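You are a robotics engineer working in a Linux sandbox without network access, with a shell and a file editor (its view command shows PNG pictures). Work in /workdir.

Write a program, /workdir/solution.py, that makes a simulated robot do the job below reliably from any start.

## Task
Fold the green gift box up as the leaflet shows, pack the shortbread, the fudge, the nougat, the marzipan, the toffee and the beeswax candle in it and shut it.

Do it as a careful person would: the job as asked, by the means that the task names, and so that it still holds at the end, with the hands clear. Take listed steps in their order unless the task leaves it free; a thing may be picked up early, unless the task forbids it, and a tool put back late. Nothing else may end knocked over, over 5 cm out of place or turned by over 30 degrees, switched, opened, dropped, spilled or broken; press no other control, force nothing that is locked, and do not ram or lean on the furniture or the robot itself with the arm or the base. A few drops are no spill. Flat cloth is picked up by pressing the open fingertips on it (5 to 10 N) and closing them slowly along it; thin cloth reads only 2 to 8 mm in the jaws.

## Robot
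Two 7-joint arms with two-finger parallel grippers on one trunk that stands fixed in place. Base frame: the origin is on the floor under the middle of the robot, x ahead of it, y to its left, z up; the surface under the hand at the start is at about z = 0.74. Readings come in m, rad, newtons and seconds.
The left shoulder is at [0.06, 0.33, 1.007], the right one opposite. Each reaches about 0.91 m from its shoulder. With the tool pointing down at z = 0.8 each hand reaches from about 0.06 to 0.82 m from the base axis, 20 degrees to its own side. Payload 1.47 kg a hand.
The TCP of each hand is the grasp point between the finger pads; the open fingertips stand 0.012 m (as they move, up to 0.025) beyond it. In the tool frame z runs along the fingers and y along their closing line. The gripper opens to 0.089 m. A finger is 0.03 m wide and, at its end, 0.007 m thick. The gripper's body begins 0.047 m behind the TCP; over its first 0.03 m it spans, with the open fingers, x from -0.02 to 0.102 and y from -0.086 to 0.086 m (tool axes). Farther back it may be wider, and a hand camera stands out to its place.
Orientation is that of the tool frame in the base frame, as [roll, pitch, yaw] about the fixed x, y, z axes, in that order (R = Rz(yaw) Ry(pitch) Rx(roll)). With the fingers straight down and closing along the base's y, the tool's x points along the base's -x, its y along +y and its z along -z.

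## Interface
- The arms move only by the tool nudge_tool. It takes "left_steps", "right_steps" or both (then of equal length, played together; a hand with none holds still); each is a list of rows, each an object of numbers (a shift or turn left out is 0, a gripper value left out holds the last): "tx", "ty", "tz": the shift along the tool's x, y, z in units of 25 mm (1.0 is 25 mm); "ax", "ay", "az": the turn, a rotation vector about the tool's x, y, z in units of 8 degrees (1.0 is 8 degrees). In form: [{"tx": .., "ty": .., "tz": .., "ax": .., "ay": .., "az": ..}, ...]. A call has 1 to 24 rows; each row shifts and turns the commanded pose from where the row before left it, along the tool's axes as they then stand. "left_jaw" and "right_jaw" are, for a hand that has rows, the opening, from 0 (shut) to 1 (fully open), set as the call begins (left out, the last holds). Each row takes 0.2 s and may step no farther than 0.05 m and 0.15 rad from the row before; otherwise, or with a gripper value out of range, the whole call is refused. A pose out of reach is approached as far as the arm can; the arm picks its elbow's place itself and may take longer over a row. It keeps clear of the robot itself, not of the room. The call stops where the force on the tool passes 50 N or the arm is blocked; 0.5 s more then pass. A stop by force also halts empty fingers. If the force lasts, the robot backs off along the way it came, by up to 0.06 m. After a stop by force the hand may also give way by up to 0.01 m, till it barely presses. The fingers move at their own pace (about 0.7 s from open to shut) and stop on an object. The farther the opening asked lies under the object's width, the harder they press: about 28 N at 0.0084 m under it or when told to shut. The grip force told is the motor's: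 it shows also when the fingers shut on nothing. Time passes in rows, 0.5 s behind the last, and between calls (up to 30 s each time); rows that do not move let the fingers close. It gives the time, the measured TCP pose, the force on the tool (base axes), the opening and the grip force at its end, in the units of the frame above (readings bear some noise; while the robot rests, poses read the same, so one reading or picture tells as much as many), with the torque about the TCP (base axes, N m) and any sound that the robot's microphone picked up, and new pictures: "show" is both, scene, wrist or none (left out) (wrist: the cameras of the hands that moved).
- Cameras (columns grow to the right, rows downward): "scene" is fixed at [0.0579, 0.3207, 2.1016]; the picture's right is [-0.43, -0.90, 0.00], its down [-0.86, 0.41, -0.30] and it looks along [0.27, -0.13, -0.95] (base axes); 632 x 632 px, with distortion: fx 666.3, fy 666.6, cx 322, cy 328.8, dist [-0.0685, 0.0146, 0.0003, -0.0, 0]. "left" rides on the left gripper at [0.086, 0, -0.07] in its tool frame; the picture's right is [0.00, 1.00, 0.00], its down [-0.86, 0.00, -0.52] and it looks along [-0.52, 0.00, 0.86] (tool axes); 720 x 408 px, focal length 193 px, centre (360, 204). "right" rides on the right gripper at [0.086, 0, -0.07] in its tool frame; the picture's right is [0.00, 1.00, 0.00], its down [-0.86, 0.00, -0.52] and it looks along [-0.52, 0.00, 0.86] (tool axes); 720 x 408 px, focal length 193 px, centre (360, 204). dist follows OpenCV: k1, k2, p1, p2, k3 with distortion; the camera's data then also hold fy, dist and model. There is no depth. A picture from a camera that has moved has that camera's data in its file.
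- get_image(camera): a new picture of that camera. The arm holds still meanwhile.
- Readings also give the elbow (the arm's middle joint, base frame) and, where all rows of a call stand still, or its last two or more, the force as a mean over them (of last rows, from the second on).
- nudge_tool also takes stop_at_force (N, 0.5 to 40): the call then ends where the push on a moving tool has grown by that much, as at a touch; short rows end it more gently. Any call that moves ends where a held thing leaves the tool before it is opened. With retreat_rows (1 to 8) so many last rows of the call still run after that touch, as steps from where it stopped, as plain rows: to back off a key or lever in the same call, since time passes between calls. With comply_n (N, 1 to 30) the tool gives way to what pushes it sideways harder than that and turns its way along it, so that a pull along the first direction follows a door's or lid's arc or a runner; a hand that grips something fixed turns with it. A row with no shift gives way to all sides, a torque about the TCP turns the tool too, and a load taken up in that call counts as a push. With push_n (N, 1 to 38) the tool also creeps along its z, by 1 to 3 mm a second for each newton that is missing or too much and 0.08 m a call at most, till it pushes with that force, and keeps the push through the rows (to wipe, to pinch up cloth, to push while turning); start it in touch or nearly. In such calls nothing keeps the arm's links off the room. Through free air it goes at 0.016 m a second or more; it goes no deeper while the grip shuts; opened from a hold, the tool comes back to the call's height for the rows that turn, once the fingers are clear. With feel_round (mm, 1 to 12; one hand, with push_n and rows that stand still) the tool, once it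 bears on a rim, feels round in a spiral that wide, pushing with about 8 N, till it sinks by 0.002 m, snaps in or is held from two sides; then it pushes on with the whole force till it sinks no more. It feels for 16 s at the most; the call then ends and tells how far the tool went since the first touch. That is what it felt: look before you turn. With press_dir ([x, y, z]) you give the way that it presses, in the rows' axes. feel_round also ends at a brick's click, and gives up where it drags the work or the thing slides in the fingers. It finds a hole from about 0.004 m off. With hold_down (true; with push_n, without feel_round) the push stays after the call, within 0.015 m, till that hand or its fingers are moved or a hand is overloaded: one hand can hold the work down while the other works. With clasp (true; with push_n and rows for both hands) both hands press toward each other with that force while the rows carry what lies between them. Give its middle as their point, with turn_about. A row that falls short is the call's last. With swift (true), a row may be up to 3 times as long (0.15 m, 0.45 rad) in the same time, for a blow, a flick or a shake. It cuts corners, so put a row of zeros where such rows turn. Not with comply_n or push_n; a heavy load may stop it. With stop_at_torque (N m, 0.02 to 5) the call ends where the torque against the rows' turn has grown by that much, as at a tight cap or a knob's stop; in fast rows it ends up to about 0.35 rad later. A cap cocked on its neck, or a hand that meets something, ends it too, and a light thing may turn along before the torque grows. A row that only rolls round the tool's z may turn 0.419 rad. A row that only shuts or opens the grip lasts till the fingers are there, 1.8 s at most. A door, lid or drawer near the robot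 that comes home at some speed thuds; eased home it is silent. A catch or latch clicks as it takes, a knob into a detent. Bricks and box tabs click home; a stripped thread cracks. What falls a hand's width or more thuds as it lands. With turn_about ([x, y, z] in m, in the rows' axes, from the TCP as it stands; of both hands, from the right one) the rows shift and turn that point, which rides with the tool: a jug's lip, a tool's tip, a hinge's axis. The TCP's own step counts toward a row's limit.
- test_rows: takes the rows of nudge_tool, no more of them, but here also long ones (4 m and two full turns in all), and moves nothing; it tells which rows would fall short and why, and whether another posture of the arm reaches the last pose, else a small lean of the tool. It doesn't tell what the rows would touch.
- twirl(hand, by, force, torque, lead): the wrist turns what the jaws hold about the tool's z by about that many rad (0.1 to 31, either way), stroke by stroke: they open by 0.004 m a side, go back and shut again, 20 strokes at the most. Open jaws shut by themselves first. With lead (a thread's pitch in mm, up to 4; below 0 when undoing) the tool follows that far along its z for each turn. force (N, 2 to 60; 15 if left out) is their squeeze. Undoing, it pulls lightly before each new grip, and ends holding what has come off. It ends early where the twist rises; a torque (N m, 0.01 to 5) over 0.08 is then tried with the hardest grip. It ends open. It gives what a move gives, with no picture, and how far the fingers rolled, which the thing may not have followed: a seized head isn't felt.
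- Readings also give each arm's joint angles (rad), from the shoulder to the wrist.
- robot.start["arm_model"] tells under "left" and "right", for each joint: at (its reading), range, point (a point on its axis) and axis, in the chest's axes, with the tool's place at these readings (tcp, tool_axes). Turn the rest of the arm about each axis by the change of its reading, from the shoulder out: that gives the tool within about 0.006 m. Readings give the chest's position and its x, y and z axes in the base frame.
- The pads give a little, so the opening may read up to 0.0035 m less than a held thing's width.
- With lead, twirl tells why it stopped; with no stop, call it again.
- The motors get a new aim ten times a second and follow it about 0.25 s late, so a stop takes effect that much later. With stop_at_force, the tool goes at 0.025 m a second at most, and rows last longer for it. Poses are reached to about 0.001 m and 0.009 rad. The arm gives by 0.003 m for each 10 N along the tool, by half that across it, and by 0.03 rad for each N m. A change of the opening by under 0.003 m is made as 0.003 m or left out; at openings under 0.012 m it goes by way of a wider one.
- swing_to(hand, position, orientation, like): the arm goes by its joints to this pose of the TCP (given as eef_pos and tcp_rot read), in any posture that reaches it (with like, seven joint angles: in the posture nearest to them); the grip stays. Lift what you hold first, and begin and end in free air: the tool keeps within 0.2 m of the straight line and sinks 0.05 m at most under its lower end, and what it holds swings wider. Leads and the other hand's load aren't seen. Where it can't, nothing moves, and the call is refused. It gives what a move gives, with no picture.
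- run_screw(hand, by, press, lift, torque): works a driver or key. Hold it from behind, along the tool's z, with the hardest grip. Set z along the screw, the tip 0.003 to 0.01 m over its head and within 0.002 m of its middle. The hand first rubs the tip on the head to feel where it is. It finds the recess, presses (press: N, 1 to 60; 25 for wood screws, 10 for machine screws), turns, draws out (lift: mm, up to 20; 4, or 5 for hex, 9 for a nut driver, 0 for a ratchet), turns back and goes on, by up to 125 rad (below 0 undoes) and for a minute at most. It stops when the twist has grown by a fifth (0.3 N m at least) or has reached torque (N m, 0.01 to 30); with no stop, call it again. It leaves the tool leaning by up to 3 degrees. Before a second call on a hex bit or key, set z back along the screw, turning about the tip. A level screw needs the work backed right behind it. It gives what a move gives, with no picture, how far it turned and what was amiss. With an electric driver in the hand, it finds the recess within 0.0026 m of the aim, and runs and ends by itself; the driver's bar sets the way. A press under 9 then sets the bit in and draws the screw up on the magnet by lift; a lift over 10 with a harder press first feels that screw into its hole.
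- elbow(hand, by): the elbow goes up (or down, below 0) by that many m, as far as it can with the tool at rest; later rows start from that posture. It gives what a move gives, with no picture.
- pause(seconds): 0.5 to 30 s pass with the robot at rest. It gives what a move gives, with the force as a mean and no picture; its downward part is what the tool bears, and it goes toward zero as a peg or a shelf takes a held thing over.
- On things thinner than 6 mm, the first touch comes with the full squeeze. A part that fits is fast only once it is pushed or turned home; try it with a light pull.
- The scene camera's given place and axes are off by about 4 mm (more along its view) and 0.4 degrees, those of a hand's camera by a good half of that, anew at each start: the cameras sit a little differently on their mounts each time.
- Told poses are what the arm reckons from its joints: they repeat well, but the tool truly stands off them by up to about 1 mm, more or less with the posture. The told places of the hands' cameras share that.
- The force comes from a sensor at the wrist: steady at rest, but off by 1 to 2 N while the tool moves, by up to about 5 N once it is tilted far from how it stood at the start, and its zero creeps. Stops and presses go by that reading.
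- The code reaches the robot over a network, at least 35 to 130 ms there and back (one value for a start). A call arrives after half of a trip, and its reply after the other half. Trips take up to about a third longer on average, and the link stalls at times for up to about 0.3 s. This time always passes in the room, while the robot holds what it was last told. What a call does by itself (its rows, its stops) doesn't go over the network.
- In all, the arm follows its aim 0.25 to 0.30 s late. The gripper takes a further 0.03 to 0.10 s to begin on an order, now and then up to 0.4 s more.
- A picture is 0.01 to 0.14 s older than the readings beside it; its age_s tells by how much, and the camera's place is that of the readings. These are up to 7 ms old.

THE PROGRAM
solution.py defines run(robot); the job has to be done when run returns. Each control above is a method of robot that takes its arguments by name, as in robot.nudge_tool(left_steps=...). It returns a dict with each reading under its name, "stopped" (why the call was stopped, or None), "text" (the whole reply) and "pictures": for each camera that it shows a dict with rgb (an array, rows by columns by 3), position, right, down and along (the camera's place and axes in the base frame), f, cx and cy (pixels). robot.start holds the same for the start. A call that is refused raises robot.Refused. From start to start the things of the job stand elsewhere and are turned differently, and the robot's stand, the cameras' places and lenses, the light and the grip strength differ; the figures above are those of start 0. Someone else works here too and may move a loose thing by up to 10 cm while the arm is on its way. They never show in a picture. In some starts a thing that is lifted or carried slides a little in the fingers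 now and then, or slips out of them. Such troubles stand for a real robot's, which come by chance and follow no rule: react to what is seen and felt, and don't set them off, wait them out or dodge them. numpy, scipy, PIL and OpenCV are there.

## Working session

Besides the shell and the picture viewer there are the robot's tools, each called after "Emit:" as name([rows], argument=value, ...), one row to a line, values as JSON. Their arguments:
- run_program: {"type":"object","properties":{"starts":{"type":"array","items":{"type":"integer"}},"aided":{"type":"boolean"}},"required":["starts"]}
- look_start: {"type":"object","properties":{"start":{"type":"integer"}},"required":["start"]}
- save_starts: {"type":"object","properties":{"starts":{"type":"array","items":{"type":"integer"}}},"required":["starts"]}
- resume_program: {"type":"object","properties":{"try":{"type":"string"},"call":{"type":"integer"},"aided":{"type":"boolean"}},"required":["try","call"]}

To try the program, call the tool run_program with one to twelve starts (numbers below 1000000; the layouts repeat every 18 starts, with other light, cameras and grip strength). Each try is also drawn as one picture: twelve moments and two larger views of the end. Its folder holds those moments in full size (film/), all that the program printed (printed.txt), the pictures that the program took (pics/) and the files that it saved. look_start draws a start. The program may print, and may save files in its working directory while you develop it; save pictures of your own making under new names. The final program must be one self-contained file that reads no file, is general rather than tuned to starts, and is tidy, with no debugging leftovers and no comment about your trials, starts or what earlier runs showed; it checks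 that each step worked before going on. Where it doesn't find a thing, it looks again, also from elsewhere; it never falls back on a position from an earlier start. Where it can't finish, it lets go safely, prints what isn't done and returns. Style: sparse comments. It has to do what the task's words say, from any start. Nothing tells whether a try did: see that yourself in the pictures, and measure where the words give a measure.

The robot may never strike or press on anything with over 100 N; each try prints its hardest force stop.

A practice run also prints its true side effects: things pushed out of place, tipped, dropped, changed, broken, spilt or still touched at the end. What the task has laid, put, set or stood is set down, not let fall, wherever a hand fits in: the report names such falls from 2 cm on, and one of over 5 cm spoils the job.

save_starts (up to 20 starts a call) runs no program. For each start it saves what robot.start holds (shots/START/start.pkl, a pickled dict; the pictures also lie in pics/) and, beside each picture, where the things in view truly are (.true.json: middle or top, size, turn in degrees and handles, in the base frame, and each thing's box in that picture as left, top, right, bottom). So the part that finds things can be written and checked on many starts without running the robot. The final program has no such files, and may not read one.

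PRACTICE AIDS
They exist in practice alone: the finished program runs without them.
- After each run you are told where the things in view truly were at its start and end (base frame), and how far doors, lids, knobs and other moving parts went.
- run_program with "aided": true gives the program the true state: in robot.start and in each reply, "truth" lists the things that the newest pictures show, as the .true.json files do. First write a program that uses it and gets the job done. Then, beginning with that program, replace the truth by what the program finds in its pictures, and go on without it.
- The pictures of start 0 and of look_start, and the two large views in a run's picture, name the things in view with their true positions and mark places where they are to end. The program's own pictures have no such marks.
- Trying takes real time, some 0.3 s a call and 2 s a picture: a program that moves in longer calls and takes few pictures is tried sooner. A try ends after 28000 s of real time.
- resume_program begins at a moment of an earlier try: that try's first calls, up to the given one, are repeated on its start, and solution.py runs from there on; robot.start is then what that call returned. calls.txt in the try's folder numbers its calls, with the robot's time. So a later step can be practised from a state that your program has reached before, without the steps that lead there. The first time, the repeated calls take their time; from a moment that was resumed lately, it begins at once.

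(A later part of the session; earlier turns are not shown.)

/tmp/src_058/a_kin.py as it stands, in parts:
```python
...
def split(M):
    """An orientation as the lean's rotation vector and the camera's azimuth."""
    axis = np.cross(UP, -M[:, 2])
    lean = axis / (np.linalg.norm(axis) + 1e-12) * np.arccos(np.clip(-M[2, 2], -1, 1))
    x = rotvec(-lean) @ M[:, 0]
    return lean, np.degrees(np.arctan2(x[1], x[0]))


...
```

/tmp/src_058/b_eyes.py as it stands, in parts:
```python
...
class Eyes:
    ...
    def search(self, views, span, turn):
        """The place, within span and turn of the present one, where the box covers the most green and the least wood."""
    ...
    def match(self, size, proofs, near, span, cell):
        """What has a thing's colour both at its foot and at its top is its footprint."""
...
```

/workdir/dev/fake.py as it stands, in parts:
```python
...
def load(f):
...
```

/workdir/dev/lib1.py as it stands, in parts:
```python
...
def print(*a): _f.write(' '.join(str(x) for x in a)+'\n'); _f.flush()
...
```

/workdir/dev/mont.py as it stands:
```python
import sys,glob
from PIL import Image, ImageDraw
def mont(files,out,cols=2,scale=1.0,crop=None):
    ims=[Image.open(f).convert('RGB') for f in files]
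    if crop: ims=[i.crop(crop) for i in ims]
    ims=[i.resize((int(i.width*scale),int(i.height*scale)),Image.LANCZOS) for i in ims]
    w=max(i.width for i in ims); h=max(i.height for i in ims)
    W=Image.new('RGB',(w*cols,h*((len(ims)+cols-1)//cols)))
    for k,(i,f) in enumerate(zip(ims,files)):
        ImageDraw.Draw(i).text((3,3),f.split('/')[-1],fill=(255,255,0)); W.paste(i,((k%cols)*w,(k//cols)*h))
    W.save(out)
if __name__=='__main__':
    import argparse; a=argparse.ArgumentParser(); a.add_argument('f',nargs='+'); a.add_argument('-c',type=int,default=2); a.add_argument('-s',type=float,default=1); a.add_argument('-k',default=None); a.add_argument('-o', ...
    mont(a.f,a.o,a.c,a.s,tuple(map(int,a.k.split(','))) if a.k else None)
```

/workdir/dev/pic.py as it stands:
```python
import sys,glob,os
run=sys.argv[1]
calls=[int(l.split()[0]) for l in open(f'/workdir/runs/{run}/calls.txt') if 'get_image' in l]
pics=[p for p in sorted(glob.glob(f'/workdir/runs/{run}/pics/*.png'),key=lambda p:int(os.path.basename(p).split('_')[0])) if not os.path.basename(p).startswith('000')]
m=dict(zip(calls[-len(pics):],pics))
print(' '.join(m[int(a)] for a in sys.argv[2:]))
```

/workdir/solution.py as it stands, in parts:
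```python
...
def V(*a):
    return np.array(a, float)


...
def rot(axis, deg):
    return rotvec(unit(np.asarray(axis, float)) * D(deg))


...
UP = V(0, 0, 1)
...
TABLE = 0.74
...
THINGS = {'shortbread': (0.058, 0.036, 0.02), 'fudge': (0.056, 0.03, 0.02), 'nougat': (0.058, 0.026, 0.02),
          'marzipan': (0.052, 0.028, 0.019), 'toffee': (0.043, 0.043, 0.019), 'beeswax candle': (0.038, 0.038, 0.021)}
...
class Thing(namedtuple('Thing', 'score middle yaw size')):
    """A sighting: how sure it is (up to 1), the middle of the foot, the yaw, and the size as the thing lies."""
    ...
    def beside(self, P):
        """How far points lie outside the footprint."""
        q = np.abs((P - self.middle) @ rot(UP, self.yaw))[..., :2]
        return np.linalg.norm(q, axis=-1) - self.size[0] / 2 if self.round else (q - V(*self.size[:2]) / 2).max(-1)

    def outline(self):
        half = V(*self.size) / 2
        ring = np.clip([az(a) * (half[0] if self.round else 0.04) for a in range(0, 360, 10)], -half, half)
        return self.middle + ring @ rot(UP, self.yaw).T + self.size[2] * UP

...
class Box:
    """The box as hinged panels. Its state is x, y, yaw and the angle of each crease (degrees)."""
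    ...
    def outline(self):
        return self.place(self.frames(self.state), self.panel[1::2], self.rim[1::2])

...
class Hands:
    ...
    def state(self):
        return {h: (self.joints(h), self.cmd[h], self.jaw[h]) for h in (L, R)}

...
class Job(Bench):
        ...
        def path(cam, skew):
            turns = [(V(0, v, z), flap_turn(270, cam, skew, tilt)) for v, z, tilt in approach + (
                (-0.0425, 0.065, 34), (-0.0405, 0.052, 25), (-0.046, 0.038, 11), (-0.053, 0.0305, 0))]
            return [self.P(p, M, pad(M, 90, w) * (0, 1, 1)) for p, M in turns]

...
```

```bash
cd /workdir; cat src/c_rig.py; cat src/z_dev.py
```

```text
class Failed(Exception):
    """The job cannot be finished."""


class Stopped(Failed):
    """A step was broken off and may be tried again."""


def lowest(M, w=0):
    """The fingertip corner (tool frame) that lies lowest with the tool turned by M."""
    return V(-0.015 * np.clip(M[2, 0] * 20, -1, 1), -(w / 2 + 0.007) * np.clip(M[2, 1] * 20, -1, 1), tip_ext(w))


def raised(pose, dz):
    return pose[0] + dz * UP, pose[1]


def landing(pose):
    """The end of a way down, in ever shorter steps."""
    return [raised(pose, dz) for dz in (0.016, 0.005, 0)]


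def beside_gripper(pose, w, P):
    """How far points lie outside the gripper and its camera."""
    q = (P - pose[0]) @ pose[1]
    behind = tip_ext(w) - q[:, 2]
    thick = np.interp(behind, (0.03, 0.045, 0.075, 0.1), (0.015, 0.02, 0.02, 0.036))
    wide = w / 2 + np.interp(behind, (0.005, 0.007, 0.03, 0.045, 0.07), (0.007, 0.014, 0.014, 0.021, 0.055 - 0.13 * w))
    camera = np.linalg.norm(q - (0.09, 0, -0.072), axis=1) - 0.023
    return np.minimum(camera, np.max([np.abs(q[:, 0]) - thick, np.abs(q[:, 1]) - wide, -behind], 0))


class Hands:
    """Moves both arms through poses (position, rotation matrix) and finds free ways for them."""

    def __init__(self, robot):
        self.robot, self.last, self.rise = robot, robot.start, {L: 0, R: 0}
        self.arm = {h: Arm(robot.start, h) for h in (L, R)}
        self.cmd = {h: self.pose(h) for h in (L, R)}
        self.jaw = {h: self.width(h) for h in (L, R)}
        self.zero = {h: np.zeros(6) for h in (L, R)}
        self.fence = self.slopes = self.obstacles = self.yielding = self.carrying = None

    def pose(self, h):
        return self.last[h + '_eef_pos'] + self.rise[h] * UP, Rot.from_euler('xyz', self.last[h + '_tcp_rot']).as_matrix()

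    def joints(self, h):
        return np.array(self.last[h + '_joint angles'])

    def width(self, h):
        return self.last[h + '_gripper_width']

    def wrench(self, h):
        return np.r_[self.last[h + '_ft_force'], self.last[h + '_torque']] - self.zero[h]

    def tare(self, h):
        self.zero[h] = self.zero[h] + self.wrench(h)

    def call(self, control, **args):
        self.last = getattr(self.robot, control)(**args)
        trace(self, control, args)  # DEV
        return self.last

    def wait(self, seconds):
        self.call('pause', seconds=seconds)

    def sync(self, h):
        """Work the commanded pose out from the measured one and the load."""
        p, M = self.pose(h)
        w = self.wrench(h)
        d, r = self.arm[h].give(self.joints(h), w[:3], w[3:])
        self.cmd[h] = p - d, rotvec(-r) @ M

    def loaded(self, h, pose, force, point):
        """The command that holds the tool at pose while force acts on that point of it."""
        q = self.arm[h].ik(pose, self.joints(h))
        d, r = self.arm[h].give(self.joints(h) if q is None else q, force, np.cross(pose[1] @ point, force))
        return pose[0] - d, rotvec(-r) @ pose[1]

    def move(self, paths, step=0.04, jaw=None, jolts=1, **mode):
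        """Lead the hands through lists of poses. Tells whether a touch that was felt for, or a lost load, ended the move."""
        seq, jaw = {h: [self.cmd[h]] for h in paths}, jaw or {}
        for i in range(max(map(len, paths.values()))):
            legs = {h: (seq[h][-1], P[min(i, len(P) - 1)]) for h, P in paths.items()}
            turns = {h: logrot(a[1].T @ b[1]) for h, (a, b) in legs.items()}
            n = int(np.ceil(max(max(np.linalg.norm(b[0] - a[0]) / step, np.linalg.norm(turns[h]) / 0.148, 1e-3)
                                for h, (a, b) in legs.items()) - 1e-6))
            for h, (a, b) in legs.items():
                seq[h] += [(a[0] + (b[0] - a[0]) * k / n, a[1] @ rotvec(turns[h] * k / n)) for k in range(1, n + 1)]
        for h, S in seq.items():
            Q, state, total = self.follow(h, S, self.joints(h))[0], self.state(), len(S) - 1
            if Q and self.gap(h, Q, jaw.get(h, self.jaw[h]), state) < min(0, self.gap(h, Q[:1], self.jaw[h], state) - 0.002):
                raise Stopped('the arms would meet')
        for first in range(0, total, 24):
            end, args = min(total, first + 24), dict(mode)
            for h, S in seq.items():
                rows = [np.r_[a[1].T @ (b[0] - a[0]) / 0.025, logrot(a[1].T @ b[1]) / D(8)]
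                        for a, b in zip(S[first:end], S[first + 1:end + 1])]
                args[h + '_steps'] = [dict(zip(('tx', 'ty', 'tz', 'ax', 'ay', 'az'), map(float, r))) for r in rows]
                if h in jaw:
                    self.jaw[h] = jaw[h]
                    args[h + '_jaw'] = float(np.clip(jaw[h] / WMAX, 0, 1))
                self.cmd[h] = S[end]
            stopped, meant = self.call('nudge_tool', **args)['stopped'], dict(self.cmd)
            stopped = stopped or 'out of reach' * ('out of reach' in self.last['text'])
            for h in (L, R):
                if stopped or ('push_n' in mode and h in seq):
                    self.sync(h)
            # Card that lay between the fingers counts as a held thing, and a jolt may trip the hand that holds the box down.
            jolted = jolts > 0 and any(f'{OTHER[h]} hand): the force on the tool passed' in stopped for h in seq)
            if jolted or ('left the tool' in stopped and not self.carrying):
                here = np.argmin([sum(np.linalg.norm(S[k][0] - self.cmd[h][0]) for h, S in seq.items()) for k in range(first, end)])
                for h in meant.keys() - seq.keys():
                    self.move({h: [meant[h]]}, 0.005, jolts=0)
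                return self.move({h: S[first + here + 1:] for h, S in seq.items()}, min(1.1 * step, 0.049), jaw, jolts - jolted, **mode)
            if 'left the tool' in stopped or (stopped and 'stop_at_force' in mode):
                return True
            if stopped:
                raise Stopped(stopped)
        return False

    def grip(self, h, w):
        self.move({h: [self.cmd[h]] * 3}, jaw={h: w})

    def shifted(self, h, d):
        return self.cmd[h][0] + d, self.cmd[h][1]

    def swing(self, h, pose):
        try:
            self.call('swing_to', hand=h, position=(pose[0] - self.rise[h] * UP).tolist(), like=self.arm[h].solve(pose).tolist(),
                      orientation=Rot.from_matrix(pose[1]).as_euler('xyz').tolist())
        except self.robot.Refused:
            return False
        self.cmd[h] = self.pose(h) if self.last['stopped'] else pose
        return not self.last['stopped']

    def straighten(self, h):
        """Bring an elbow that has drifted back up, if there is room for that."""
        q, goal, w = self.joints(h), self.arm[h].solve(self.cmd[h]), self.jaw[h]
        if not -0.3 < q[2] < 1 and goal is not None and self.arm[h].slack(goal) > 0.1:
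            Q = np.linspace(q, goal, 9)
            body = self.body(h, Q, w)
            if self.room(body, fingers=True) > 1 and self.gap(h, Q, w, self.state()) > 0.02 and body[1][:, 2].min() > TABLE + 0.07:
                note('straighten', h, q.round(2))  # DEV
                self.swing(h, self.cmd[h])

    def state(self):
        return {h: (self.joints(h), self.cmd[h], self.jaw[h]) for h in (L, R)}

    def follow(self, h, poses, q):
        """The joint angles along a list of poses, and how safely the arm gets through them (1: well)."""
        arm, Q = self.arm[h], []
        for pose in poses:
            q = arm.ik(pose, q)
            if q is None:
                return None, -9
            Q.append(q)
        return Q, min(min(arm.slack(q) / 0.12, (abs(q[5]) - 0.05) / 0.2, (arm.cramp(pose, q) - 0.004) / 0.02) for pose, q in zip(poses, Q))

    def body(self, h, Q, w):
        return tuple(np.concatenate(x) for x in zip(*(self.arm[h].capsules(q, w) for q in Q)))

    def gap(self, h, Q, w, state):
        q, _, wide = state[OTHER[h]]
        return segment_gaps(self.body(h, Q, w), self.body(OTHER[h], [q], wide)).min()

    def room(self, body, fingers=False, folding=False):
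        """How clear (1: well) an arm stays of the leaning stands behind the fence, and of the work that it isn't folding."""
        P, r = np.vstack([body[0], body[1], (body[0] + body[1]) / 2]), np.tile(body[2], 3)
        high, slope = P[:, 2] - TABLE, np.interp(P[:, 1] - r, self.fence[:, 1], self.slopes)
        before = (self.back(P[:, 1]) + slope * np.minimum(high, STAND) - P[:, 0]) / np.hypot(1, slope)
        before = np.where(high > STAND, np.hypot(np.maximum(before, 0), high - STAND), before)
        low = ((body[2] > 0.02) | fingers) & (np.minimum(body[0], body[1])[:, 2] - body[2] < self.obstacles[0][:, 2].max() + 0.03)
        work = (segment_gaps([x[low] for x in body], self.obstacles) + folding * self.yielding).min(initial=1)
        return min((before - r).min() + 0.002, work) / 0.008

    def back(self, y):
        return np.interp(y, self.fence[:, 1], self.fence[:, 0])

    def glance(self, h, poses, w, **how):
        """A quick rating of some poses by themselves, and the room that the arm takes up in them."""
        q = self.arm[h].solve(poses[0], self.joints(h))
        Q, score = (None, -9) if q is None else self.follow(h, poses, q)
        if score <= 0:
            return score, None
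        body = self.body(h, Q, w)
        return min(score, self.room(body, **how), 1), body

    def rate(self, h, poses, w, state, beat=0, **how):
        """How safe a path is (1: well clear of everything), and the state after it."""
        Q, score = self.follow(h, poses, state[h][0])
        if score <= beat:
            return score, None
        score = min(score, 1, self.gap(h, Q, w, state) / 0.022, self.room(self.body(h, Q, w), **how))
        return score, {**state, h: (Q[-1], poses[-1], w)}

    def legs(self, start, goal, floor):
        """The straight ways between two poses, turning either way round, with the fingertips above floor and a load level."""
        (la, ca), (lb, cb) = split(start[1]), split(goal[1])
        a, b = (np.maximum(p + M @ TIP, V(-9, -9, TABLE + floor)) for p, M in (start, goal))
        short = (cb - ca + 180) % 360 - 180
        for turn in (short, short - np.copysign(360, short)):
            n = int(np.ceil(max(np.linalg.norm(b - a) / 0.04, np.hypot(D(turn), np.linalg.norm(lb - la)) / 0.142, 1)))
            spin, poses = turn if self.carrying else 0, []
            for t in np.linspace(0, 1, n + 1):
                M = rotvec(rot(UP, t * spin) @ ((1 - t) * la + t * rot(UP, -spin) @ lb)) @ ori(ca + t * turn)
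                poses.append((a + t * (b - a) - M @ TIP, M))
            yield poses

    def park(self, h):
        return V(0.36, 0.53 if h == L else -0.25, 0.95), ori(70 if h == L else -40)

    def route(self, h, goal, w, state):
        """The best free way to a pose: its score, its poses and the state after it."""
        start = state[h][1]
        mid = (start[0] + goal[0]) / 2
        away = V(-0.04, 0.08 if h == L else -0.08, 0.03)
        vias = [(mid + d, M) for d in (away, 2 * away, V(0.06, away[1], 0.06)) for M in (goal[1], start[1])]
        best, clear = (0, None, None), max(0.085, self.obstacles[0][:, 2].max() - TABLE + 0.025)
        for via, floor in product([None] + vias + [self.park(h)], (0.072, clear) if self.carrying else (clear, 0.075)):
            if via is None:
                ways = self.legs(start, goal, floor)
            else:
                ways = (a + b for a in self.legs(start, via, floor) for b in self.legs(via, goal, floor))
            for way in ways:
                ahead = way if way[0][0][2] > start[0][2] + 0.035 else way[1:]
                score, after = self.rate(h, ahead + [goal], w, state, best[0], fingers=floor < clear)
                if score > best[0] + 0.05:
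                    best = score, way + [goal], after
                if best[0] >= 0.7:
                    return best
        return best

    def plan(self, goals, lifting=None, stay=None):
        """Free ways for a list of (hand, pose, jaw), in either order. Unless it is to stay, a hand may first make way."""
        other = OTHER[goals[0][0]]
        orders = [goals, goals[::-1]][:len(goals)] + [[(other, self.park(other), self.jaw[other])] + goals] * (other != stay)
        best, now = (0, None, None), self.state()
        if lifting:
            pose = raised(self.pose(lifting), 0.06)
            now[lifting] = self.arm[lifting].ik(pose, now[lifting][0]), pose, 0
        for order in orders:
            state, total, moves = now, 1, []
            for h, goal, w in order:
                score, way, state = self.route(h, goal, w, state)
                total = min(total, score)
                moves.append((h, way, w))
                if total <= best[0]:
                    break
            if total > best[0] + 0.05:
                best = total, moves, state
            if best[0] >= 0.7:
                break
        return best

    def travel(self, moves):
        """Go along planned ways. Returns False if a carried thing was lost."""
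        for h, way, w in moves:
            if self.move({h: way + way[-1:]}, step=0.045, jaw={h: w}):
                return False
            (p, M), goal = self.pose(h), way[-1]
            if np.linalg.norm(p - goal[0]) > 0.002 or np.linalg.norm(logrot(M @ goal[1].T)) > 0.015:
                note('resync', np.round((p - goal[0]) * 1000, 1), np.round(logrot(M @ goal[1].T), 3))  # DEV
                self.cmd[h] = p, M
                self.move({h: [goal] * 2})
            self.tare(h)
        return True


import pickle, time
np.set_printoptions(precision=3, suppress=True, linewidth=200)
_f = open('log.txt', 'w')
_h = open('hist.pkl', 'wb')
TRUTH, CALLS, FRESH = {}, [0], set()
NAMES = {'left side': 'near side', 'right side': 'far side', 'left front ear': 'near front ear', 'right front ear': 'far front ear',
         'left back ear': 'near back ear', 'right back ear': 'far back ear', 'left lid wing': 'near wing', 'right lid wing': 'far wing', 'lid flap': 'tuck'}
SNAP = True


def note(*a):
    _f.write(' '.join(str(x) for x in a) + '\n'); _f.flush()


def keep(*a):
    pickle.dump(a, _h); _h.flush()


def learn(o):
    for t in o.get('truth', []) or []:
        n = t['name'][15:] if 'now' in t else t['name']
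        TRUTH[NAMES.get(n, n)] = t; FRESH.add(NAMES.get(n, n))


def trace(g, control, args):
    o = g.last; CALLS[0] += 1; FRESH.clear()
    for l in o['text'].split('\n'):
        if l.strip() and not l.startswith(('clock', 'left_', 'right_', 'chest', 'stopped in', 'left joints', 'right joints')) and ('stops so far' not in l or o['stopped']): note('   |', l[:220])
    if o['stopped']: note('   stopped:', o['stopped'][:150])
    keep('call', CALLS[0], control, {k: v for k, v in args.items() if 'steps' not in k}, {k: v for k, v in o.items() if k not in ('pictures', 'text', 'truth')})
    gap = segment_gaps(*[g.arm[h].capsules(g.joints(h), g.width(h)) for h in (L, R)]).min()
    if gap < 0.008: note(f'   GAP {gap:.3f}')


def short(n):
    return n if ' ' not in n else ''.join(w[0] for w in n.split()) + ('g' if 'wing' in n else '')


def angles():
    return ' '.join(f"{short(n)}={t['now']:.0f}" for n, t in sorted(TRUTH.items()) if n in FRESH and 'now' in t and abs(t['now']) > 0.5)


def _pictures(s, hands=(L, R)):
    views = []
    for h in hands:
        o = s.robot.get_image(camera=h); CALLS[0] += 1; learn(o); views += s.eyes.views(o)
        views[-1].number = CALLS[0]
    return views


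def cams(views):
    return [(v.hand, getattr(v, 'number', 0), {k: x for k, x in v.picture.items() if k != 'rgb'}) for v in views]


def _rep(s, h, tag='', point=TIP, snap=False):
    if snap and SNAP and TRUTH and not DRY(s):
        views = s.pictures([R if h == R or tag in ('pushed', 'cradle', 'down') else L])
        keep('snap', CALLS[0], tag, cams(views), s.box.state.copy(), dict(TRUTH), set(FRESH), dict(s.eyes.mount), s.eyes.gain)
    note(f"#{CALLS[0]} {tag} t={s.g.last['clock']} {h[0]} p={np.round(s.at(h, point) * 1000, 1)} F={np.round(s.force(h), 1)} ", angles())


def DRY(s):
    return getattr(s.robot, 'dry', False) is True


def true_state(s):
    x = s.box.state.copy(); b = TRUTH['green gift box']
    for n in s.box.names:
        if n in FRESH and (s.box[n] or abs(TRUTH[n]['now']) > 3): x[s.box.slot(n)] = TRUTH[n]['now']
    x[:3] = *b['centre'][:2], b['yaw']
    if b['tilt'] > 5:
        x[:2] -= HALF_V * (1 - np.cos(D(b['tilt']))) * az(b['yaw'] + 90)[:2]
        x[s.box.slot('base')] = b['tilt']; x[s.box.slot('back wall')] = 0
    return x


def _seen(s, folded, views, state=None):
    if DRY(s): return None
    st = s.box.state if state is None else state
    keep('see', CALLS[0], folded, cams(views), s.box.state.copy(), dict(TRUTH), set(FRESH), dict(s.eyes.mount), s.eyes.gain)
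    keep('job', CALLS[0], {n: tuple(t) for n, t in s.things.items()}, s.held, (s.g.fence, s.g.slopes), dict(s.g.cmd), dict(s.g.jaw), dict(s.g.zero), st, dict(s.g.rise))
    text = f"#{CALLS[0]} see {folded} t={s.g.last['clock']} agree={s.eyes.agreement(st, views).sum(1).round()} d={((st - s.box.state)[:3] * (1000, 1000, 1)).round(1)}"
    if not TRUTH:
        note(text, ' '.join(f'{short(n)}={st[s.box.slot(n)]:.0f}' for n in s.box.names if st[s.box.slot(n)]))
        return state
    x = true_state(s); e = st - x
    note(text, 'err', (e[:3] * (1000, 1000, 1)).round(1), ' '.join(f'{short(n)}={x[i]:.0f}' + (f'({e[i]:+.0f})' if abs(e[i]) > 3 else '') + '?' * (n not in FRESH and n != 'base') for n in s.box.names for i in [s.box.slot(n)] if st[i] or x[i]))


def _spotted(s, name, views, sighting):
    if DRY(s): return
    keep('spot', CALLS[0], name, cams(views), s.box.state.copy(), dict(TRUTH), set(FRESH), dict(s.eyes.mount), s.eyes.gain, tuple(sighting))
    text = f'#{CALLS[0]} spot{len(views)} {name.split()[-1]} {sighting.score:.2f} local {(s.local(sighting.middle) * 1000).round(1)} {sighting.yaw}' + ' SIDE' * (sighting.size != THINGS[name])
    if name in FRESH:
        t = TRUTH[name]; text += f" err {((sighting.middle[:2] - t['centre'][:2]) * 1000).round(1)} {(sighting.yaw - t['yaw'] + 90) % 180 - 90:.0f} tilt {t['tilt']} z {t['foot_top_z']}"
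    note(text)


Bench.rep, Bench.seen, Bench.pictures, Bench.spotted = _rep, _seen, _pictures, _spotted
```

Emit:
save_starts(starts=[900,901,902,903,904,905,906,907,908,909,910,911,912,913,914,915,916,917,918,919])

```text
shots/900: start.pkl, pics/000_scene.true.json, pics/000_right.true.json, pics/000_left.true.json
shots/901: start.pkl, pics/000_scene.true.json, pics/000_right.true.json, pics/000_left.true.json
shots/902: start.pkl, pics/000_scene.true.json, pics/000_right.true.json, pics/000_left.true.json
shots/903: start.pkl, pics/000_scene.true.json, pics/000_right.true.json, pics/000_left.true.json
shots/904: start.pkl, pics/000_scene.true.json, pics/000_right.true.json, pics/000_left.true.json
shots/905: start.pkl, pics/000_scene.true.json, pics/000_right.true.json, pics/000_left.true.json
shots/906: start.pkl, pics/000_scene.true.json, pics/000_right.true.json, pics/000_left.true.json
shots/907: start.pkl, pics/000_scene.true.json, pics/000_right.true.json, pics/000_left.true.json
shots/908: start.pkl, pics/000_scene.true.json, pics/000_right.true.json, pics/000_left.true.json
shots/909: start.pkl, pics/000_scene.true.json, pics/000_right.true.json, pics/000_left.true.json
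shots/910: start.pkl, pics/000_scene.true.json, pics/000_right.true.json, pics/000_left.true.json
shots/911: start.pkl, pics/000_scene.true.json, pics/000_right.true.json, pics/000_left.true.json
shots/912: start.pkl, pics/000_scene.true.json, pics/000_right.true.json, pics/000_left.true.json
shots/913: start.pkl, pics/000_scene.true.json, pics/000_right.true.json, pics/000_left.true.json
shots/914: start.pkl, pics/000_scene.true.json, pics/000_right.true.json, pics/000_left.true.json
shots/915: start.pkl, pics/000_scene.true.json, pics/000_right.true.json, pics/000_left.true.json
shots/916: start.pkl, pics/000_scene.true.json, pics/000_right.true.json, pics/000_left.true.json
shots/917: start.pkl, pics/000_scene.true.json, pics/000_right.true.json, pics/000_left.true.json
shots/918: start.pkl, pics/000_scene.true.json, pics/000_right.true.json, pics/000_left.true.json
shots/919: start.pkl, pics/000_scene.true.json, pics/000_right.true.json, pics/000_left.true.json
```

Emit:
save_starts(starts=[920,921,922,923,924,925,926,927,928,929,930,931,932,933,934,935,936,937,938,939])

```text
shots/920: start.pkl, pics/000_scene.true.json, pics/000_right.true.json, pics/000_left.true.json
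shots/921: start.pkl, pics/000_scene.true.json, pics/000_right.true.json, pics/000_left.true.json
shots/922: start.pkl, pics/000_scene.true.json, pics/000_right.true.json, pics/000_left.true.json
shots/923: start.pkl, pics/000_scene.true.json, pics/000_right.true.json, pics/000_left.true.json
shots/924: start.pkl, pics/000_scene.true.json, pics/000_right.true.json, pics/000_left.true.json
shots/925: start.pkl, pics/000_scene.true.json, pics/000_right.true.json, pics/000_left.true.json
shots/926: start.pkl, pics/000_scene.true.json, pics/000_right.true.json, pics/000_left.true.json
shots/927: start.pkl, pics/000_scene.true.json, pics/000_right.true.json, pics/000_left.true.json
shots/928: start.pkl, pics/000_scene.true.json, pics/000_right.true.json, pics/000_left.true.json
shots/929: start.pkl, pics/000_scene.true.json, pics/000_right.true.json, pics/000_left.true.json
shots/930: start.pkl, pics/000_scene.true.json, pics/000_right.true.json, pics/000_left.true.json
shots/931: start.pkl, pics/000_scene.true.json, pics/000_right.true.json, pics/000_left.true.json
shots/932: start.pkl, pics/000_scene.true.json, pics/000_right.true.json, pics/000_left.true.json
shots/933: start.pkl, pics/000_scene.true.json, pics/000_right.true.json, pics/000_left.true.json
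shots/934: start.pkl, pics/000_scene.true.json, pics/000_right.true.json, pics/000_left.true.json
shots/935: start.pkl, pics/000_scene.true.json, pics/000_right.true.json, pics/000_left.true.json
shots/936: start.pkl, pics/000_scene.true.json, pics/000_right.true.json, pics/000_left.true.json
shots/937: start.pkl, pics/000_scene.true.json, pics/000_right.true.json, pics/000_left.true.json
shots/938: start.pkl, pics/000_scene.true.json, pics/000_right.true.json, pics/000_left.true.json
shots/939: start.pkl, pics/000_scene.true.json, pics/000_right.true.json, pics/000_left.true.json
```

Emit:
save_starts(starts=[940,941,942,943,944,945,946,947,948,949,950,951,952,953,954,955,956,957,958,959])

```text
shots/940: start.pkl, pics/000_scene.true.json, pics/000_right.true.json, pics/000_left.true.json
shots/941: start.pkl, pics/000_scene.true.json, pics/000_right.true.json, pics/000_left.true.json
shots/942: start.pkl, pics/000_scene.true.json, pics/000_right.true.json, pics/000_left.true.json
shots/943: start.pkl, pics/000_scene.true.json, pics/000_right.true.json, pics/000_left.true.json
shots/944: start.pkl, pics/000_scene.true.json, pics/000_right.true.json, pics/000_left.true.json
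shots/945: start.pkl, pics/000_scene.true.json, pics/000_right.true.json, pics/000_left.true.json
shots/946: start.pkl, pics/000_scene.true.json, pics/000_right.true.json, pics/000_left.true.json
shots/947: start.pkl, pics/000_scene.true.json, pics/000_right.true.json, pics/000_left.true.json
shots/948: start.pkl, pics/000_scene.true.json, pics/000_right.true.json, pics/000_left.true.json
shots/949: start.pkl, pics/000_scene.true.json, pics/000_right.true.json, pics/000_left.true.json
shots/950: start.pkl, pics/000_scene.true.json, pics/000_right.true.json, pics/000_left.true.json
shots/951: start.pkl, pics/000_scene.true.json, pics/000_right.true.json, pics/000_left.true.json
shots/952: start.pkl, pics/000_scene.true.json, pics/000_right.true.json, pics/000_left.true.json
shots/953: start.pkl, pics/000_scene.true.json, pics/000_right.true.json, pics/000_left.true.json
shots/954: start.pkl, pics/000_scene.true.json, pics/000_right.true.json, pics/000_left.true.json
shots/955: start.pkl, pics/000_scene.true.json, pics/000_right.true.json, pics/000_left.true.json
shots/956: start.pkl, pics/000_scene.true.json, pics/000_right.true.json, pics/000_left.true.json
shots/957: start.pkl, pics/000_scene.true.json, pics/000_right.true.json, pics/000_left.true.json
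shots/958: start.pkl, pics/000_scene.true.json, pics/000_right.true.json, pics/000_left.true.json
shots/959: start.pkl, pics/000_scene.true.json, pics/000_right.true.json, pics/000_left.true.json
```

```bash
cd /workdir; cat > /tmp/gaps.py <<'EOF'
import json,glob,os,sys
sys.path.insert(0,'/workdir')
os.chdir('/tmp')
import numpy as np
from solution import *
rows=[]
for d in glob.glob('/workdir/shots/*'):
    n=int(os.path.basename(d)); T={}
    for f in glob.glob(d+'/pics/*.true.json'):
        j=json.load(open(f))
        for t in (j if isinstance(j,list) else j.get('things',j)): T[t['name']]=t
    b=T['green gift box']; box=Box(); box.state[:3]=*b['centre'][:2],b['yaw']
    rim=box.outline(); s=''
    for name in THINGS:
        if name not in T: s+=f' {name[:4]}?'; continue
        t=T[name]; th=Thing(1,V(*t['centre'][:2],TABLE),t['yaw'],THINGS[name])
        gap=th.beside(rim).min(); l=(th.middle-V(*b['centre'][:2],TABLE))@rot(UP,b['yaw'])
        if gap<0.06: s+=f" {name[:4]} gap {gap*1000:.0f} ({l[0]*1000:.0f},{l[1]*1000:.0f});"
    rows.append((n%18,n,b['centre'][:2],b['yaw'],s))
for r in sorted(rows): print(*r)
EOF
python /tmp/gaps.py
```

```text
0 0 [0.46, 0.267] -1.0  shor gap 17 (104,-210); fudg gap 54 (-43,-283); noug gap 11 (-103,-199);
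0 36 [0.46, 0.267] -1.0  shor gap 17 (104,-210); fudg gap 54 (-43,-283); noug gap 11 (-103,-199);
0 900 [0.46, 0.267] -1.0  shor gap 17 (104,-210); fudg gap 54 (-43,-283); noug gap 11 (-103,-199);
0 918 [0.46, 0.267] -1.0  shor gap 17 (104,-210); fudg gap 54 (-43,-283); noug gap 11 (-103,-199);
0 936 [0.46, 0.267] -1.0  shor gap 17 (104,-210); fudg gap 54 (-43,-283); noug gap 11 (-103,-199);
0 954 [0.46, 0.267] -1.0  shor gap 17 (104,-210); fudg gap 54 (-43,-283); noug gap 11 (-103,-199);
1 1 [0.505, 0.124] -3.0  fudg gap 17 (-111,-203); marz gap 39 (-26,-256); toff gap 40 (42,-240);
1 901 [0.505, 0.124] -3.0  fudg gap 17 (-111,-203); marz gap 39 (-26,-256); toff gap 40 (42,-240);
1 919 [0.505, 0.124] -3.0  fudg gap 17 (-111,-203); marz gap 39 (-26,-256); toff gap 40 (42,-240);
1 937 [0.505, 0.124] -3.0  fudg gap 17 (-111,-203); marz gap 39 (-26,-256); toff gap 40 (42,-240);
1 955 [0.505, 0.124] -3.0  fudg gap 17 (-111,-203); marz gap 39 (-26,-256); toff gap 40 (42,-240);
2 2 [0.363, 0.218] 9.0  shor gap 19 (19,-232); fudg gap 33 (-74,-255);
2 20 [0.363, 0.218] 9.0  shor gap 19 (19,-232); fudg gap 33 (-74,-255);
2 902 [0.363, 0.218] 9.0  shor gap 19 (19,-232); fudg gap 33 (-74,-255);
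2 920 [0.363, 0.218] 9.0  shor gap 19 (19,-232); fudg gap 33 (-74,-255);
2 938 [0.363, 0.218] 9.0  shor gap 19 (19,-232); fudg gap 33 (-74,-255);
2 956 [0.363, 0.218] 9.0  shor gap 19 (19,-232); fudg gap 33 (-74,-255);
3 3 [0.421, 0.12] 6.0  fudg gap 20 (-128,-183); noug gap 23 (-181,-172);
3 903 [0.421, 0.12] 6.0  fudg gap 20 (-128,-183); noug gap 23 (-181,-172);
3 921 [0.421, 0.12] 6.0  fudg gap 20 (-128,-183); noug gap 23 (-181,-172);
3 939 [0.421, 0.12] 6.0  fudg gap 20 (-128,-183); noug gap 23 (-181,-172);
3 957 [0.421, 0.12] 6.0  fudg gap 20 (-128,-183); noug gap 23 (-181,-172);
4 4 [0.393, 0.248] -6.0  fudg gap 59 (-67,-263);
4 904 [0.393, 0.248] -6.0  fudg gap 59 (-67,-263);
4 922 [0.393, 0.248] -6.0  fudg gap 59 (-67,-263);
4 940 [0.393, 0.248] -6.0  fudg gap 59 (-67,-263);
4 958 [0.393, 0.248] -6.0  fudg gap 59 (-67,-263);
5 5 [0.581, 0.22] 29.0  marz gap 42 (-188,-160); toff gap 43 (-135,-223); bees gap 41 (13,-238);
5 905 [0.581, 0.22] 29.0  marz gap 42 (-188,-160); toff gap 43 (-135,-223); bees gap 41 (13,-238);
5 923 [0.581, 0.22] 29.0  marz gap 42 (-188,-160); toff gap 43 (-135,-223); bees gap 41 (13,-238);
5 941 [0.581, 0.22] 29.0  marz gap 42 (-188,-160); toff gap 43 (-135,-223); bees gap 41 (13,-238);
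5 959 [0.581, 0.22] 29.0  marz gap 42 (-188,-160); toff gap 43 (-135,-223); bees gap 41 (13,-238);
6 6 [0.477, 0.224] 16.0  fudg gap 27 (-134,-199); noug gap 23 (-55,-238);
6 906 [0.477, 0.224] 16.0  fudg gap 27 (-134,-199); noug gap 23 (-55,-238);
6 924 [0.477, 0.224] 16.0  fudg gap 27 (-134,-199); noug gap 23 (-55,-238);
6 942 [0.477, 0.224] 16.0  fudg gap 27 (-134,-199); noug gap 23 (-55,-238);
7 7 [0.354, 0.166] -2.0  shor gap 41 (-31,-264); marz gap 38 (41,-253);
7 907 [0.354, 0.166] -2.0  shor gap 41 (-31,-264); marz gap 38 (41,-253);
7 925 [0.354, 0.166] -2.0  shor gap 41 (-31,-264); marz gap 38 (41,-253);
7 943 [0.354, 0.166] -2.0  shor gap 41 (-31,-264); marz gap 38 (41,-253);
8 8 [0.426, 0.052] 3.0  fudg gap 24 (-137,-207); noug gap 33 (104,-242);
8 908 [0.426, 0.052] 3.0  fudg gap 24 (-137,-207); noug gap 33 (104,-242);
8 926 [0.426, 0.052] 3.0  fudg gap 24 (-137,-207); noug gap 33 (104,-242);
8 944 [0.426, 0.052] 3.0  fudg gap 24 (-137,-207); noug gap 33 (104,-242);
9 9 [0.57, 0.235] 6.0 
9 909 [0.57, 0.235] 6.0 
9 927 [0.57, 0.235] 6.0 
9 945 [0.57, 0.235] 6.0 
10 10 [0.367, 0.178] -4.0  noug gap 37 (66,-247); marz gap 35 (-10,-251);
10 910 [0.367, 0.178] -4.0  noug gap 37 (66,-247); marz gap 35 (-10,-251);
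10 928 [0.367, 0.178] -4.0  noug gap 37 (66,-247); marz gap 35 (-10,-251);
10 946 [0.367, 0.178] -4.0  noug gap 37 (66,-247); marz gap 35 (-10,-251);
11 11 [0.569, 0.21] 34.0  marz gap 40 (-196,-144); bees gap 58 (-112,-252);
11 47 [0.569, 0.21] 34.0  marz gap 40 (-196,-144); bees gap 58 (-112,-252);
11 911 [0.569, 0.21] 34.0  marz gap 40 (-196,-144); bees gap 58 (-112,-252);
11 929 [0.569, 0.21] 34.0  marz gap 40 (-196,-144); bees gap 58 (-112,-252);
11 947 [0.569, 0.21] 34.0  marz gap 40 (-196,-144); bees gap 58 (-112,-252);
12 12 [0.497, 0.208] -12.0  noug gap 44 (83,-270); marz gap 55 (174,-218);
12 912 [0.497, 0.208] -12.0  noug gap 44 (83,-270); marz gap 55 (174,-218);
12 930 [0.497, 0.208] -12.0  noug gap 44 (83,-270); marz gap 55 (174,-218);
12 948 [0.497, 0.208] -12.0  noug gap 44 (83,-270); marz gap 55 (174,-218);
13 13 [0.426, 0.218] 33.0  noug gap 33 (-162,-181); toff gap 35 (-45,-235);
13 913 [0.426, 0.218] 33.0  noug gap 33 (-162,-181); toff gap 35 (-45,-235);
13 931 [0.426, 0.218] 33.0  noug gap 33 (-162,-181); toff gap 35 (-45,-235);
13 949 [0.426, 0.218] 33.0  noug gap 33 (-162,-181); toff gap 35 (-45,-235);
14 14 [0.477, 0.208] -7.0  shor gap 21 (-97,-229); fudg gap 33 (9,-254); bees gap 25 (123,-207);
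14 914 [0.477, 0.208] -7.0  shor gap 21 (-97,-229); fudg gap 33 (9,-254); bees gap 25 (123,-207);
14 932 [0.477, 0.208] -7.0  shor gap 21 (-97,-229); fudg gap 33 (9,-254); bees gap 25 (123,-207);
14 950 [0.477, 0.208] -7.0  shor gap 21 (-97,-229); fudg gap 33 (9,-254); bees gap 25 (123,-207);
15 15 [0.452, 0.079] -24.0  fudg gap 50 (-14,-273); marz gap 26 (116,-208);
15 915 [0.452, 0.079] -24.0  fudg gap 50 (-14,-273); marz gap 27 (117,-208);
15 933 [0.452, 0.079] -24.0  fudg gap 50 (-14,-273); marz gap 26 (116,-208);
15 951 [0.452, 0.079] -24.0  fudg gap 50 (-14,-273); marz gap 26 (116,-208);
16 16 [0.551, 0.208] 0.0  shor gap 28 (-87,-237); toff gap 28 (62,-228); bees gap 11 (-13,-208);
16 214 [0.551, 0.208] 0.0  shor gap 28 (-87,-237); toff gap 28 (62,-228); bees gap 11 (-13,-208);
16 916 [0.551, 0.208] 0.0  shor gap 28 (-87,-237); toff gap 28 (62,-228); bees gap 11 (-13,-208);
16 934 [0.551, 0.208] 0.0  shor gap 28 (-87,-237); toff gap 28 (62,-228); bees gap 11 (-13,-208);
16 952 [0.551, 0.208] 0.0  shor gap 28 (-87,-237); toff gap 28 (62,-228); bees gap 11 (-13,-208);
17 17 [0.4, 0.229] 2.0  marz gap 41 (-60,-239);
17 35 [0.4, 0.229] 2.0  marz gap 41 (-60,-239);
17 917 [0.4, 0.229] 2.0  marz gap 41 (-60,-239);
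17 935 [0.4, 0.229] 2.0  marz gap 41 (-60,-239);
17 953 [0.4, 0.229] 2.0  marz gap 41 (-60,-239);
```

```bash
cd /workdir; cat > /tmp/lift.py <<'EOF'
import glob,re,collections
S=collections.defaultdict(list)
for f in sorted(glob.glob('runs/0[4-9]*_start*/log.txt')):
    run=f.split('/')[1]; name=None; cur=None
    L=open(f).read().split('\n')
    for i,l in enumerate(L):
        if l.startswith('STEP'):
            m=re.search(r"\('(.*)',\)",l); name=m.group(1) if m else None; cur=None
        m=re.match(r'arrange (\w+) score (\S+) cost (\S+) .* hold (.*)',l)
        if m: way=(m.group(1),m.group(3)); hold=m.group(4)
        if ' a42 ' in l:
            ok=any(' a72 ' in x for x in L[i+1:i+3])
            if cur is None or cur[1]!=way:
                cur=[run,way,'',hold]; S[name].append(cur)
            z=float(re.search(r'p=\[(.*?)\]',l).group(1).split()[2])
            cur[2]+='+' if ok else ('s' if z<8 else '-')
for n,v in S.items():
    c=collections.defaultdict(list)
    for r in v: c[r[1]].append(r)
    for w,rs in sorted(c.items()):
        print(n,w,len(rs),[(r[0][1:3]+':'+r[0][9:],int(r[0][9:].split('_')[0])%18,r[2]) for r in rs if r[2]!='+'])
EOF
python /tmp/lift.py
```

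```text
near side ('right', '0.00') 20 [('41:47', 11, '-+'), ('52:65', 11, '-++'), ('52:77', 5, '-+'), ('56:103', 13, '-+'), ('58:131', 5, '-++'), ('58:135', 9, '-+'), ('58:137', 11, '-++'), ('60:211', 13, '-++'), ('70:221', 5, '-+')]
near side ('right', '0.02') 80 [('40:0', 0, '-+'), ('40:4', 4, '-+'), ('41:24', 6, '-+'), ('46:66', 12, '-+'), ('52:72', 0, '-+'), ('52:78', 6, '-+'), ('56:102', 12, '--+'), ('56:92', 2, '---+'), ('57:120', 12, '--+'), ('57:122', 14, '-+'), ('57:123', 15, '-+'), ('57:125', 17, '-+'), ('57:143', 17, '---+'), ('58:124', 16, '-+'), ('58:125', 17, '-+'), ('58:126', 0, '-+'), ('58:130', 4, '-+'), ('58:132', 6, '-+'), ('58:143', 17, '-+'), ('70:214', 16, '-+'), ('70:215', 17, '-+'), ('70:216', 0, '--+'), ('70:220', 4, '--+'), ('70:222', 6, '-+')]
far side ('left', '0.00') 100 [('40:11', 11, '-+'), ('40:14', 14, '-+'), ('40:30', 12, '-+'), ('40:5', 5, '-+'), ('41:21', 3, '-+'), ('41:24', 6, '-+'), ('41:26', 8, '-+'), ('41:28', 10, '-+'), ('41:35', 17, '-+'), ('41:36', 0, '--+'), ('41:4', 4, '-+'), ('46:55', 1, '-+'), ('46:58', 4, '-+'), ('46:61', 7, '-+'), ('46:69', 15, '-+'), ('52:61', 7, '-+'), ('52:78', 6, '-+'), ('52:89', 17, '-+'), ('56:100', 10, '--+'), ('56:102', 12, '-+'), ('56:107', 17, '--+'), ('56:110', 2, '---+'), ('56:93', 3, '--+'), ('57:120', 12, '-+'), ('57:123', 15, '-+'), ('57:124', 16, '-+'), ('57:125', 17, '---+'), ('57:92', 2, '-+'), ('58:124', 16, '--+'), ('58:131', 5, '-+'), ('58:133', 7, '--+'), ('58:134', 8, '-+'), ('58:135', 9, '-+'), ('58:143', 17, '-+'), ('60:202', 4, '-+'), ('60:211', 13, '-+'), ('70:213', 15, '---+'), ('70:217', 1, '-+'), ('70:220', 4, '-+'), ('70:223', 7, '-+')]
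inner wall ('right', '0.00') 93 [('56:92', 2, '-+'), ('70:216', 0, '-+')]
inner wall ('right', '0.20') 7 []
far wing ('left', '0.00') 98 []
near wing ('right', '0.00') 23 [('41:47', 11, '----+')]
near wing ('right', '0.02') 13 []
near wing ('right', '0.20') 43 [('40:11', 11, '-+'), ('40:5', 5, '--+'), ('41:34', 16, '--+'), ('41:41', 5, '-+'), ('70:214', 16, '-ss--s--s-s-+')]
near wing ('right', '0.22') 2 []
near wing ('right', '0.40') 16 []
tuck ('left', '0.02') 98 []
None ('left', '0.00') 2 []
None ('left', '0.22') 1 []
```

```bash
cd /workdir; python dev/mont.py $(python dev/pic.py 070_start214 278 279 301 395) -c 2 -s 1.0
```

```text
(no output)
```

View /workdir/pics/m.png

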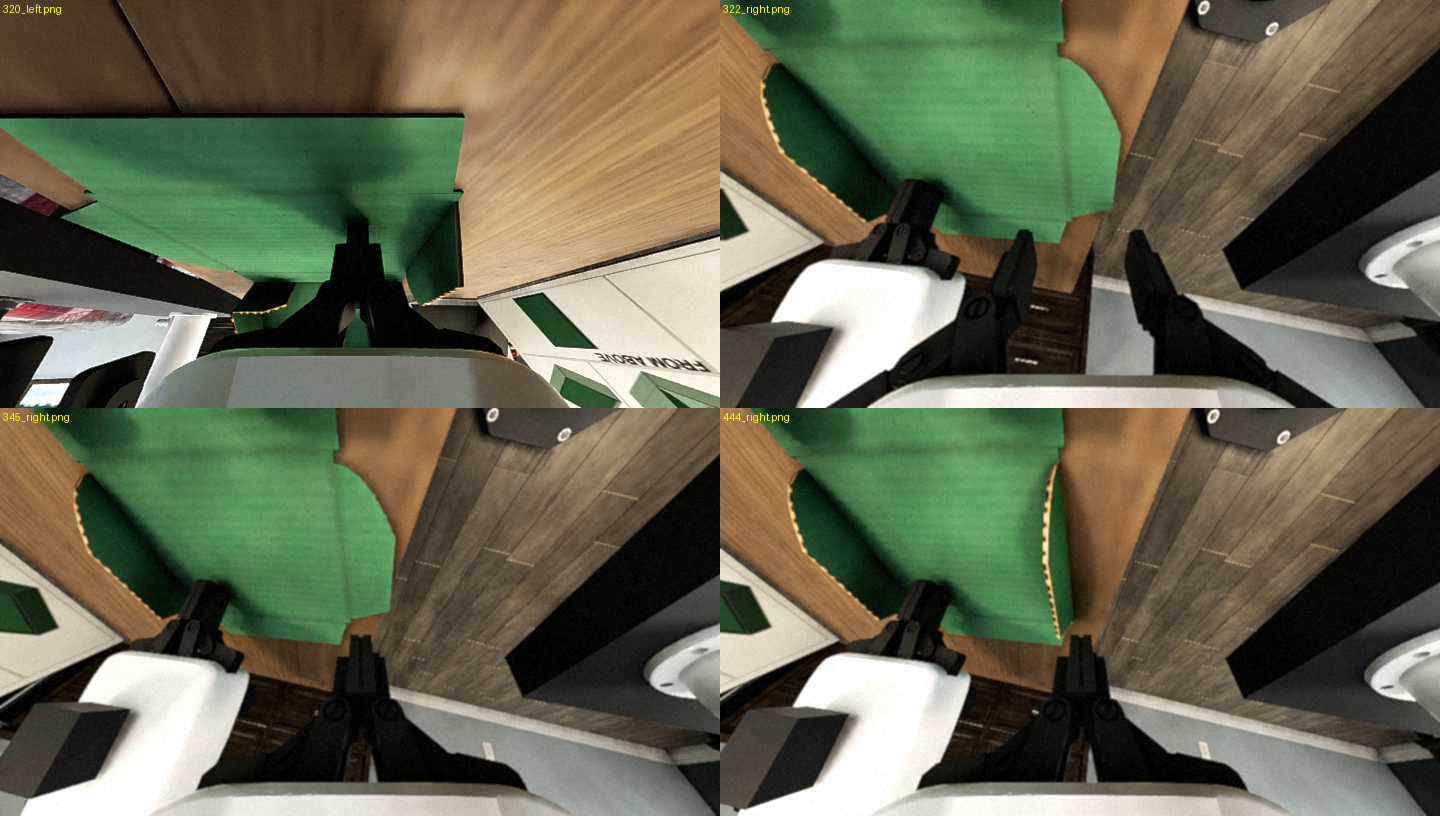

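```bash
cd /workdir; ls dev; cat dev/pic.py; sed -n 1,60p dev/mkres.py; python - <<'EOF'
import json,glob
N=set()
for f in glob.glob('shots/1[0-7]/pics/*.true.json'):
    j=json.load(open(f))
    for t in (j if isinstance(j,list) else j.get('things',j)): N.add(t['name'])
print(sorted(N))
EOF
```

```text
data.py
dbg3.py
e1.py
e10.py
e11.py
e12.py
e13.py
e14.py
e15.py
e16.py
e17.py
e18.py
e19.py
e2.py
e20.py
e21.py
e22.py
e23.py
e24.py
e3.py
e4.py
e5.py
e6.py
e7.py
e8.py
e9.py
ed.py
fake.py
fence.py
fitc.py
fold3.py
kin.py
kin3.py
lib.py
lib0.py
lib1.py
lib2.py
mkres.py
mont.py
off.py
ov.py
pic.py
rig3.py
seq.py
sum.sh
t1.py
t2.py
t3.py
t4.py
tcarve.py
tcol.py
tfind.py
tgeo.py
tpin.py
tsearch.py
tsee.py
tspot.py
tsprung.py
vis.py
why.py
why2.py
why3.py
import sys,glob,os
run=sys.argv[1]
calls=[int(l.split()[0]) for l in open(f'/workdir/runs/{run}/calls.txt') if 'get_image' in l]
pics=[p for p in sorted(glob.glob(f'/workdir/runs/{run}/pics/*.png'),key=lambda p:int(os.path.basename(p).split('_')[0])) if not os.path.basename(p).startswith('000')]
m=dict(zip(calls[-len(pics):],pics))
print(' '.join(m[int(a)] for a in sys.argv[2:]))
"""mkres.py RUN:CALL ... -> /tmp/res.py"""
import sys,pickle,base64,zlib; sys.path.insert(0,'/workdir/dev')
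from lib import *
S={}
for a in sys.argv[1:]:
    run,n=a.split(':'); n=int(n); H=hist(run)
    see=[r for r in H if r[0]=='see' and r[1]<=n][-1]; job=[r for r in H if r[0]=='job' and r[1]<=n][-1]
    if job[1]!=n:
        for r in H:
            if r[0]=='spot' and job[1]<r[1]<=n and r[9][0]>.42: job[2][r[2]]=r[9]
    st=pickle.load(open(f"/workdir/shots/{int(run.split('start')[1]) if os.path.exists('/workdir/shots/'+run.split('start')[1]) else int(run.split('start')[1]) % 18}/start.pkl",'rb'))
    clock=[float(l.split()[1]) for l in open(f'/workdir/runs/{run}/calls.txt') if l.split()[0]==str(n)][0]
    S[clock]=({k:st[k] for k in ('arm_model','chest axes','chest position')},see[7],see[8],job,n)
open('/tmp/res.py','w').write(f'''

def resumed(robot):
    import base64, zlib
    S = pickle.loads(zlib.decompress(base64.b64decode({base64.b64encode(zlib.compress(pickle.dumps(S)))!r})))
    extra, mount, gain, rec, n = S[min(S, key=lambda c: abs(c - robot.start['clock']))]
    robot.start.update(extra)
    j = Job.__new__(Job)
    j.robot, j.g, j.eyes = robot, Hands(robot), Eyes.__new__(Eyes)
    j.eyes.box, j.eyes.mount, j.eyes.gain = Box(), mount, gain
    j.box, g = j.eyes.box, j.g
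    _, _, things, j.held, (g.fence, g.slopes), g.cmd, g.jaw, g.zero, j.box.state = rec[:9]
    j.chosen, j.spoilt, j.fallen = None, [], None
    if len(rec) > 9: g.rise = rec[9]
    if rec[1] != n: j.held, g.cmd, g.jaw = None, {{h: g.pose(h) for h in (L, R)}}, {{h: g.width(h) for h in (L, R)}}
    j.things = {{k: Thing(*t) for k, t in things.items()}}
    j.last_seen, j.doing, j.creases = j.box.state.copy(), '', ['near side']
    j.moored = {{k: j.box.state[:3].copy() for k in MOORINGS}}
    CALLS[0] = n; j.box.locked = j.box['front wall'] > 80
    learn(robot.start)
    note('resumed', n, robot.start['clock'])
    return j
''')
['beeswax candle', 'fudge', 'gift box leaflet', 'green gift box', 'green gift box back wall', 'green gift box front wall', 'green gift box inner wall', 'green gift box inside', 'green gift box left back ear', 'green gift box left front ear', 'green gift box left side', 'green gift box right back ear', 'green gift box right front ear', 'green gift box right side', 'green gift box wall top', 'marzipan', 'nougat', 'orange charging lead', 'orange flat plug', 'orange round plug', 'red charging lead', 'red flat plug', 'shortbread', 'toffee']
```

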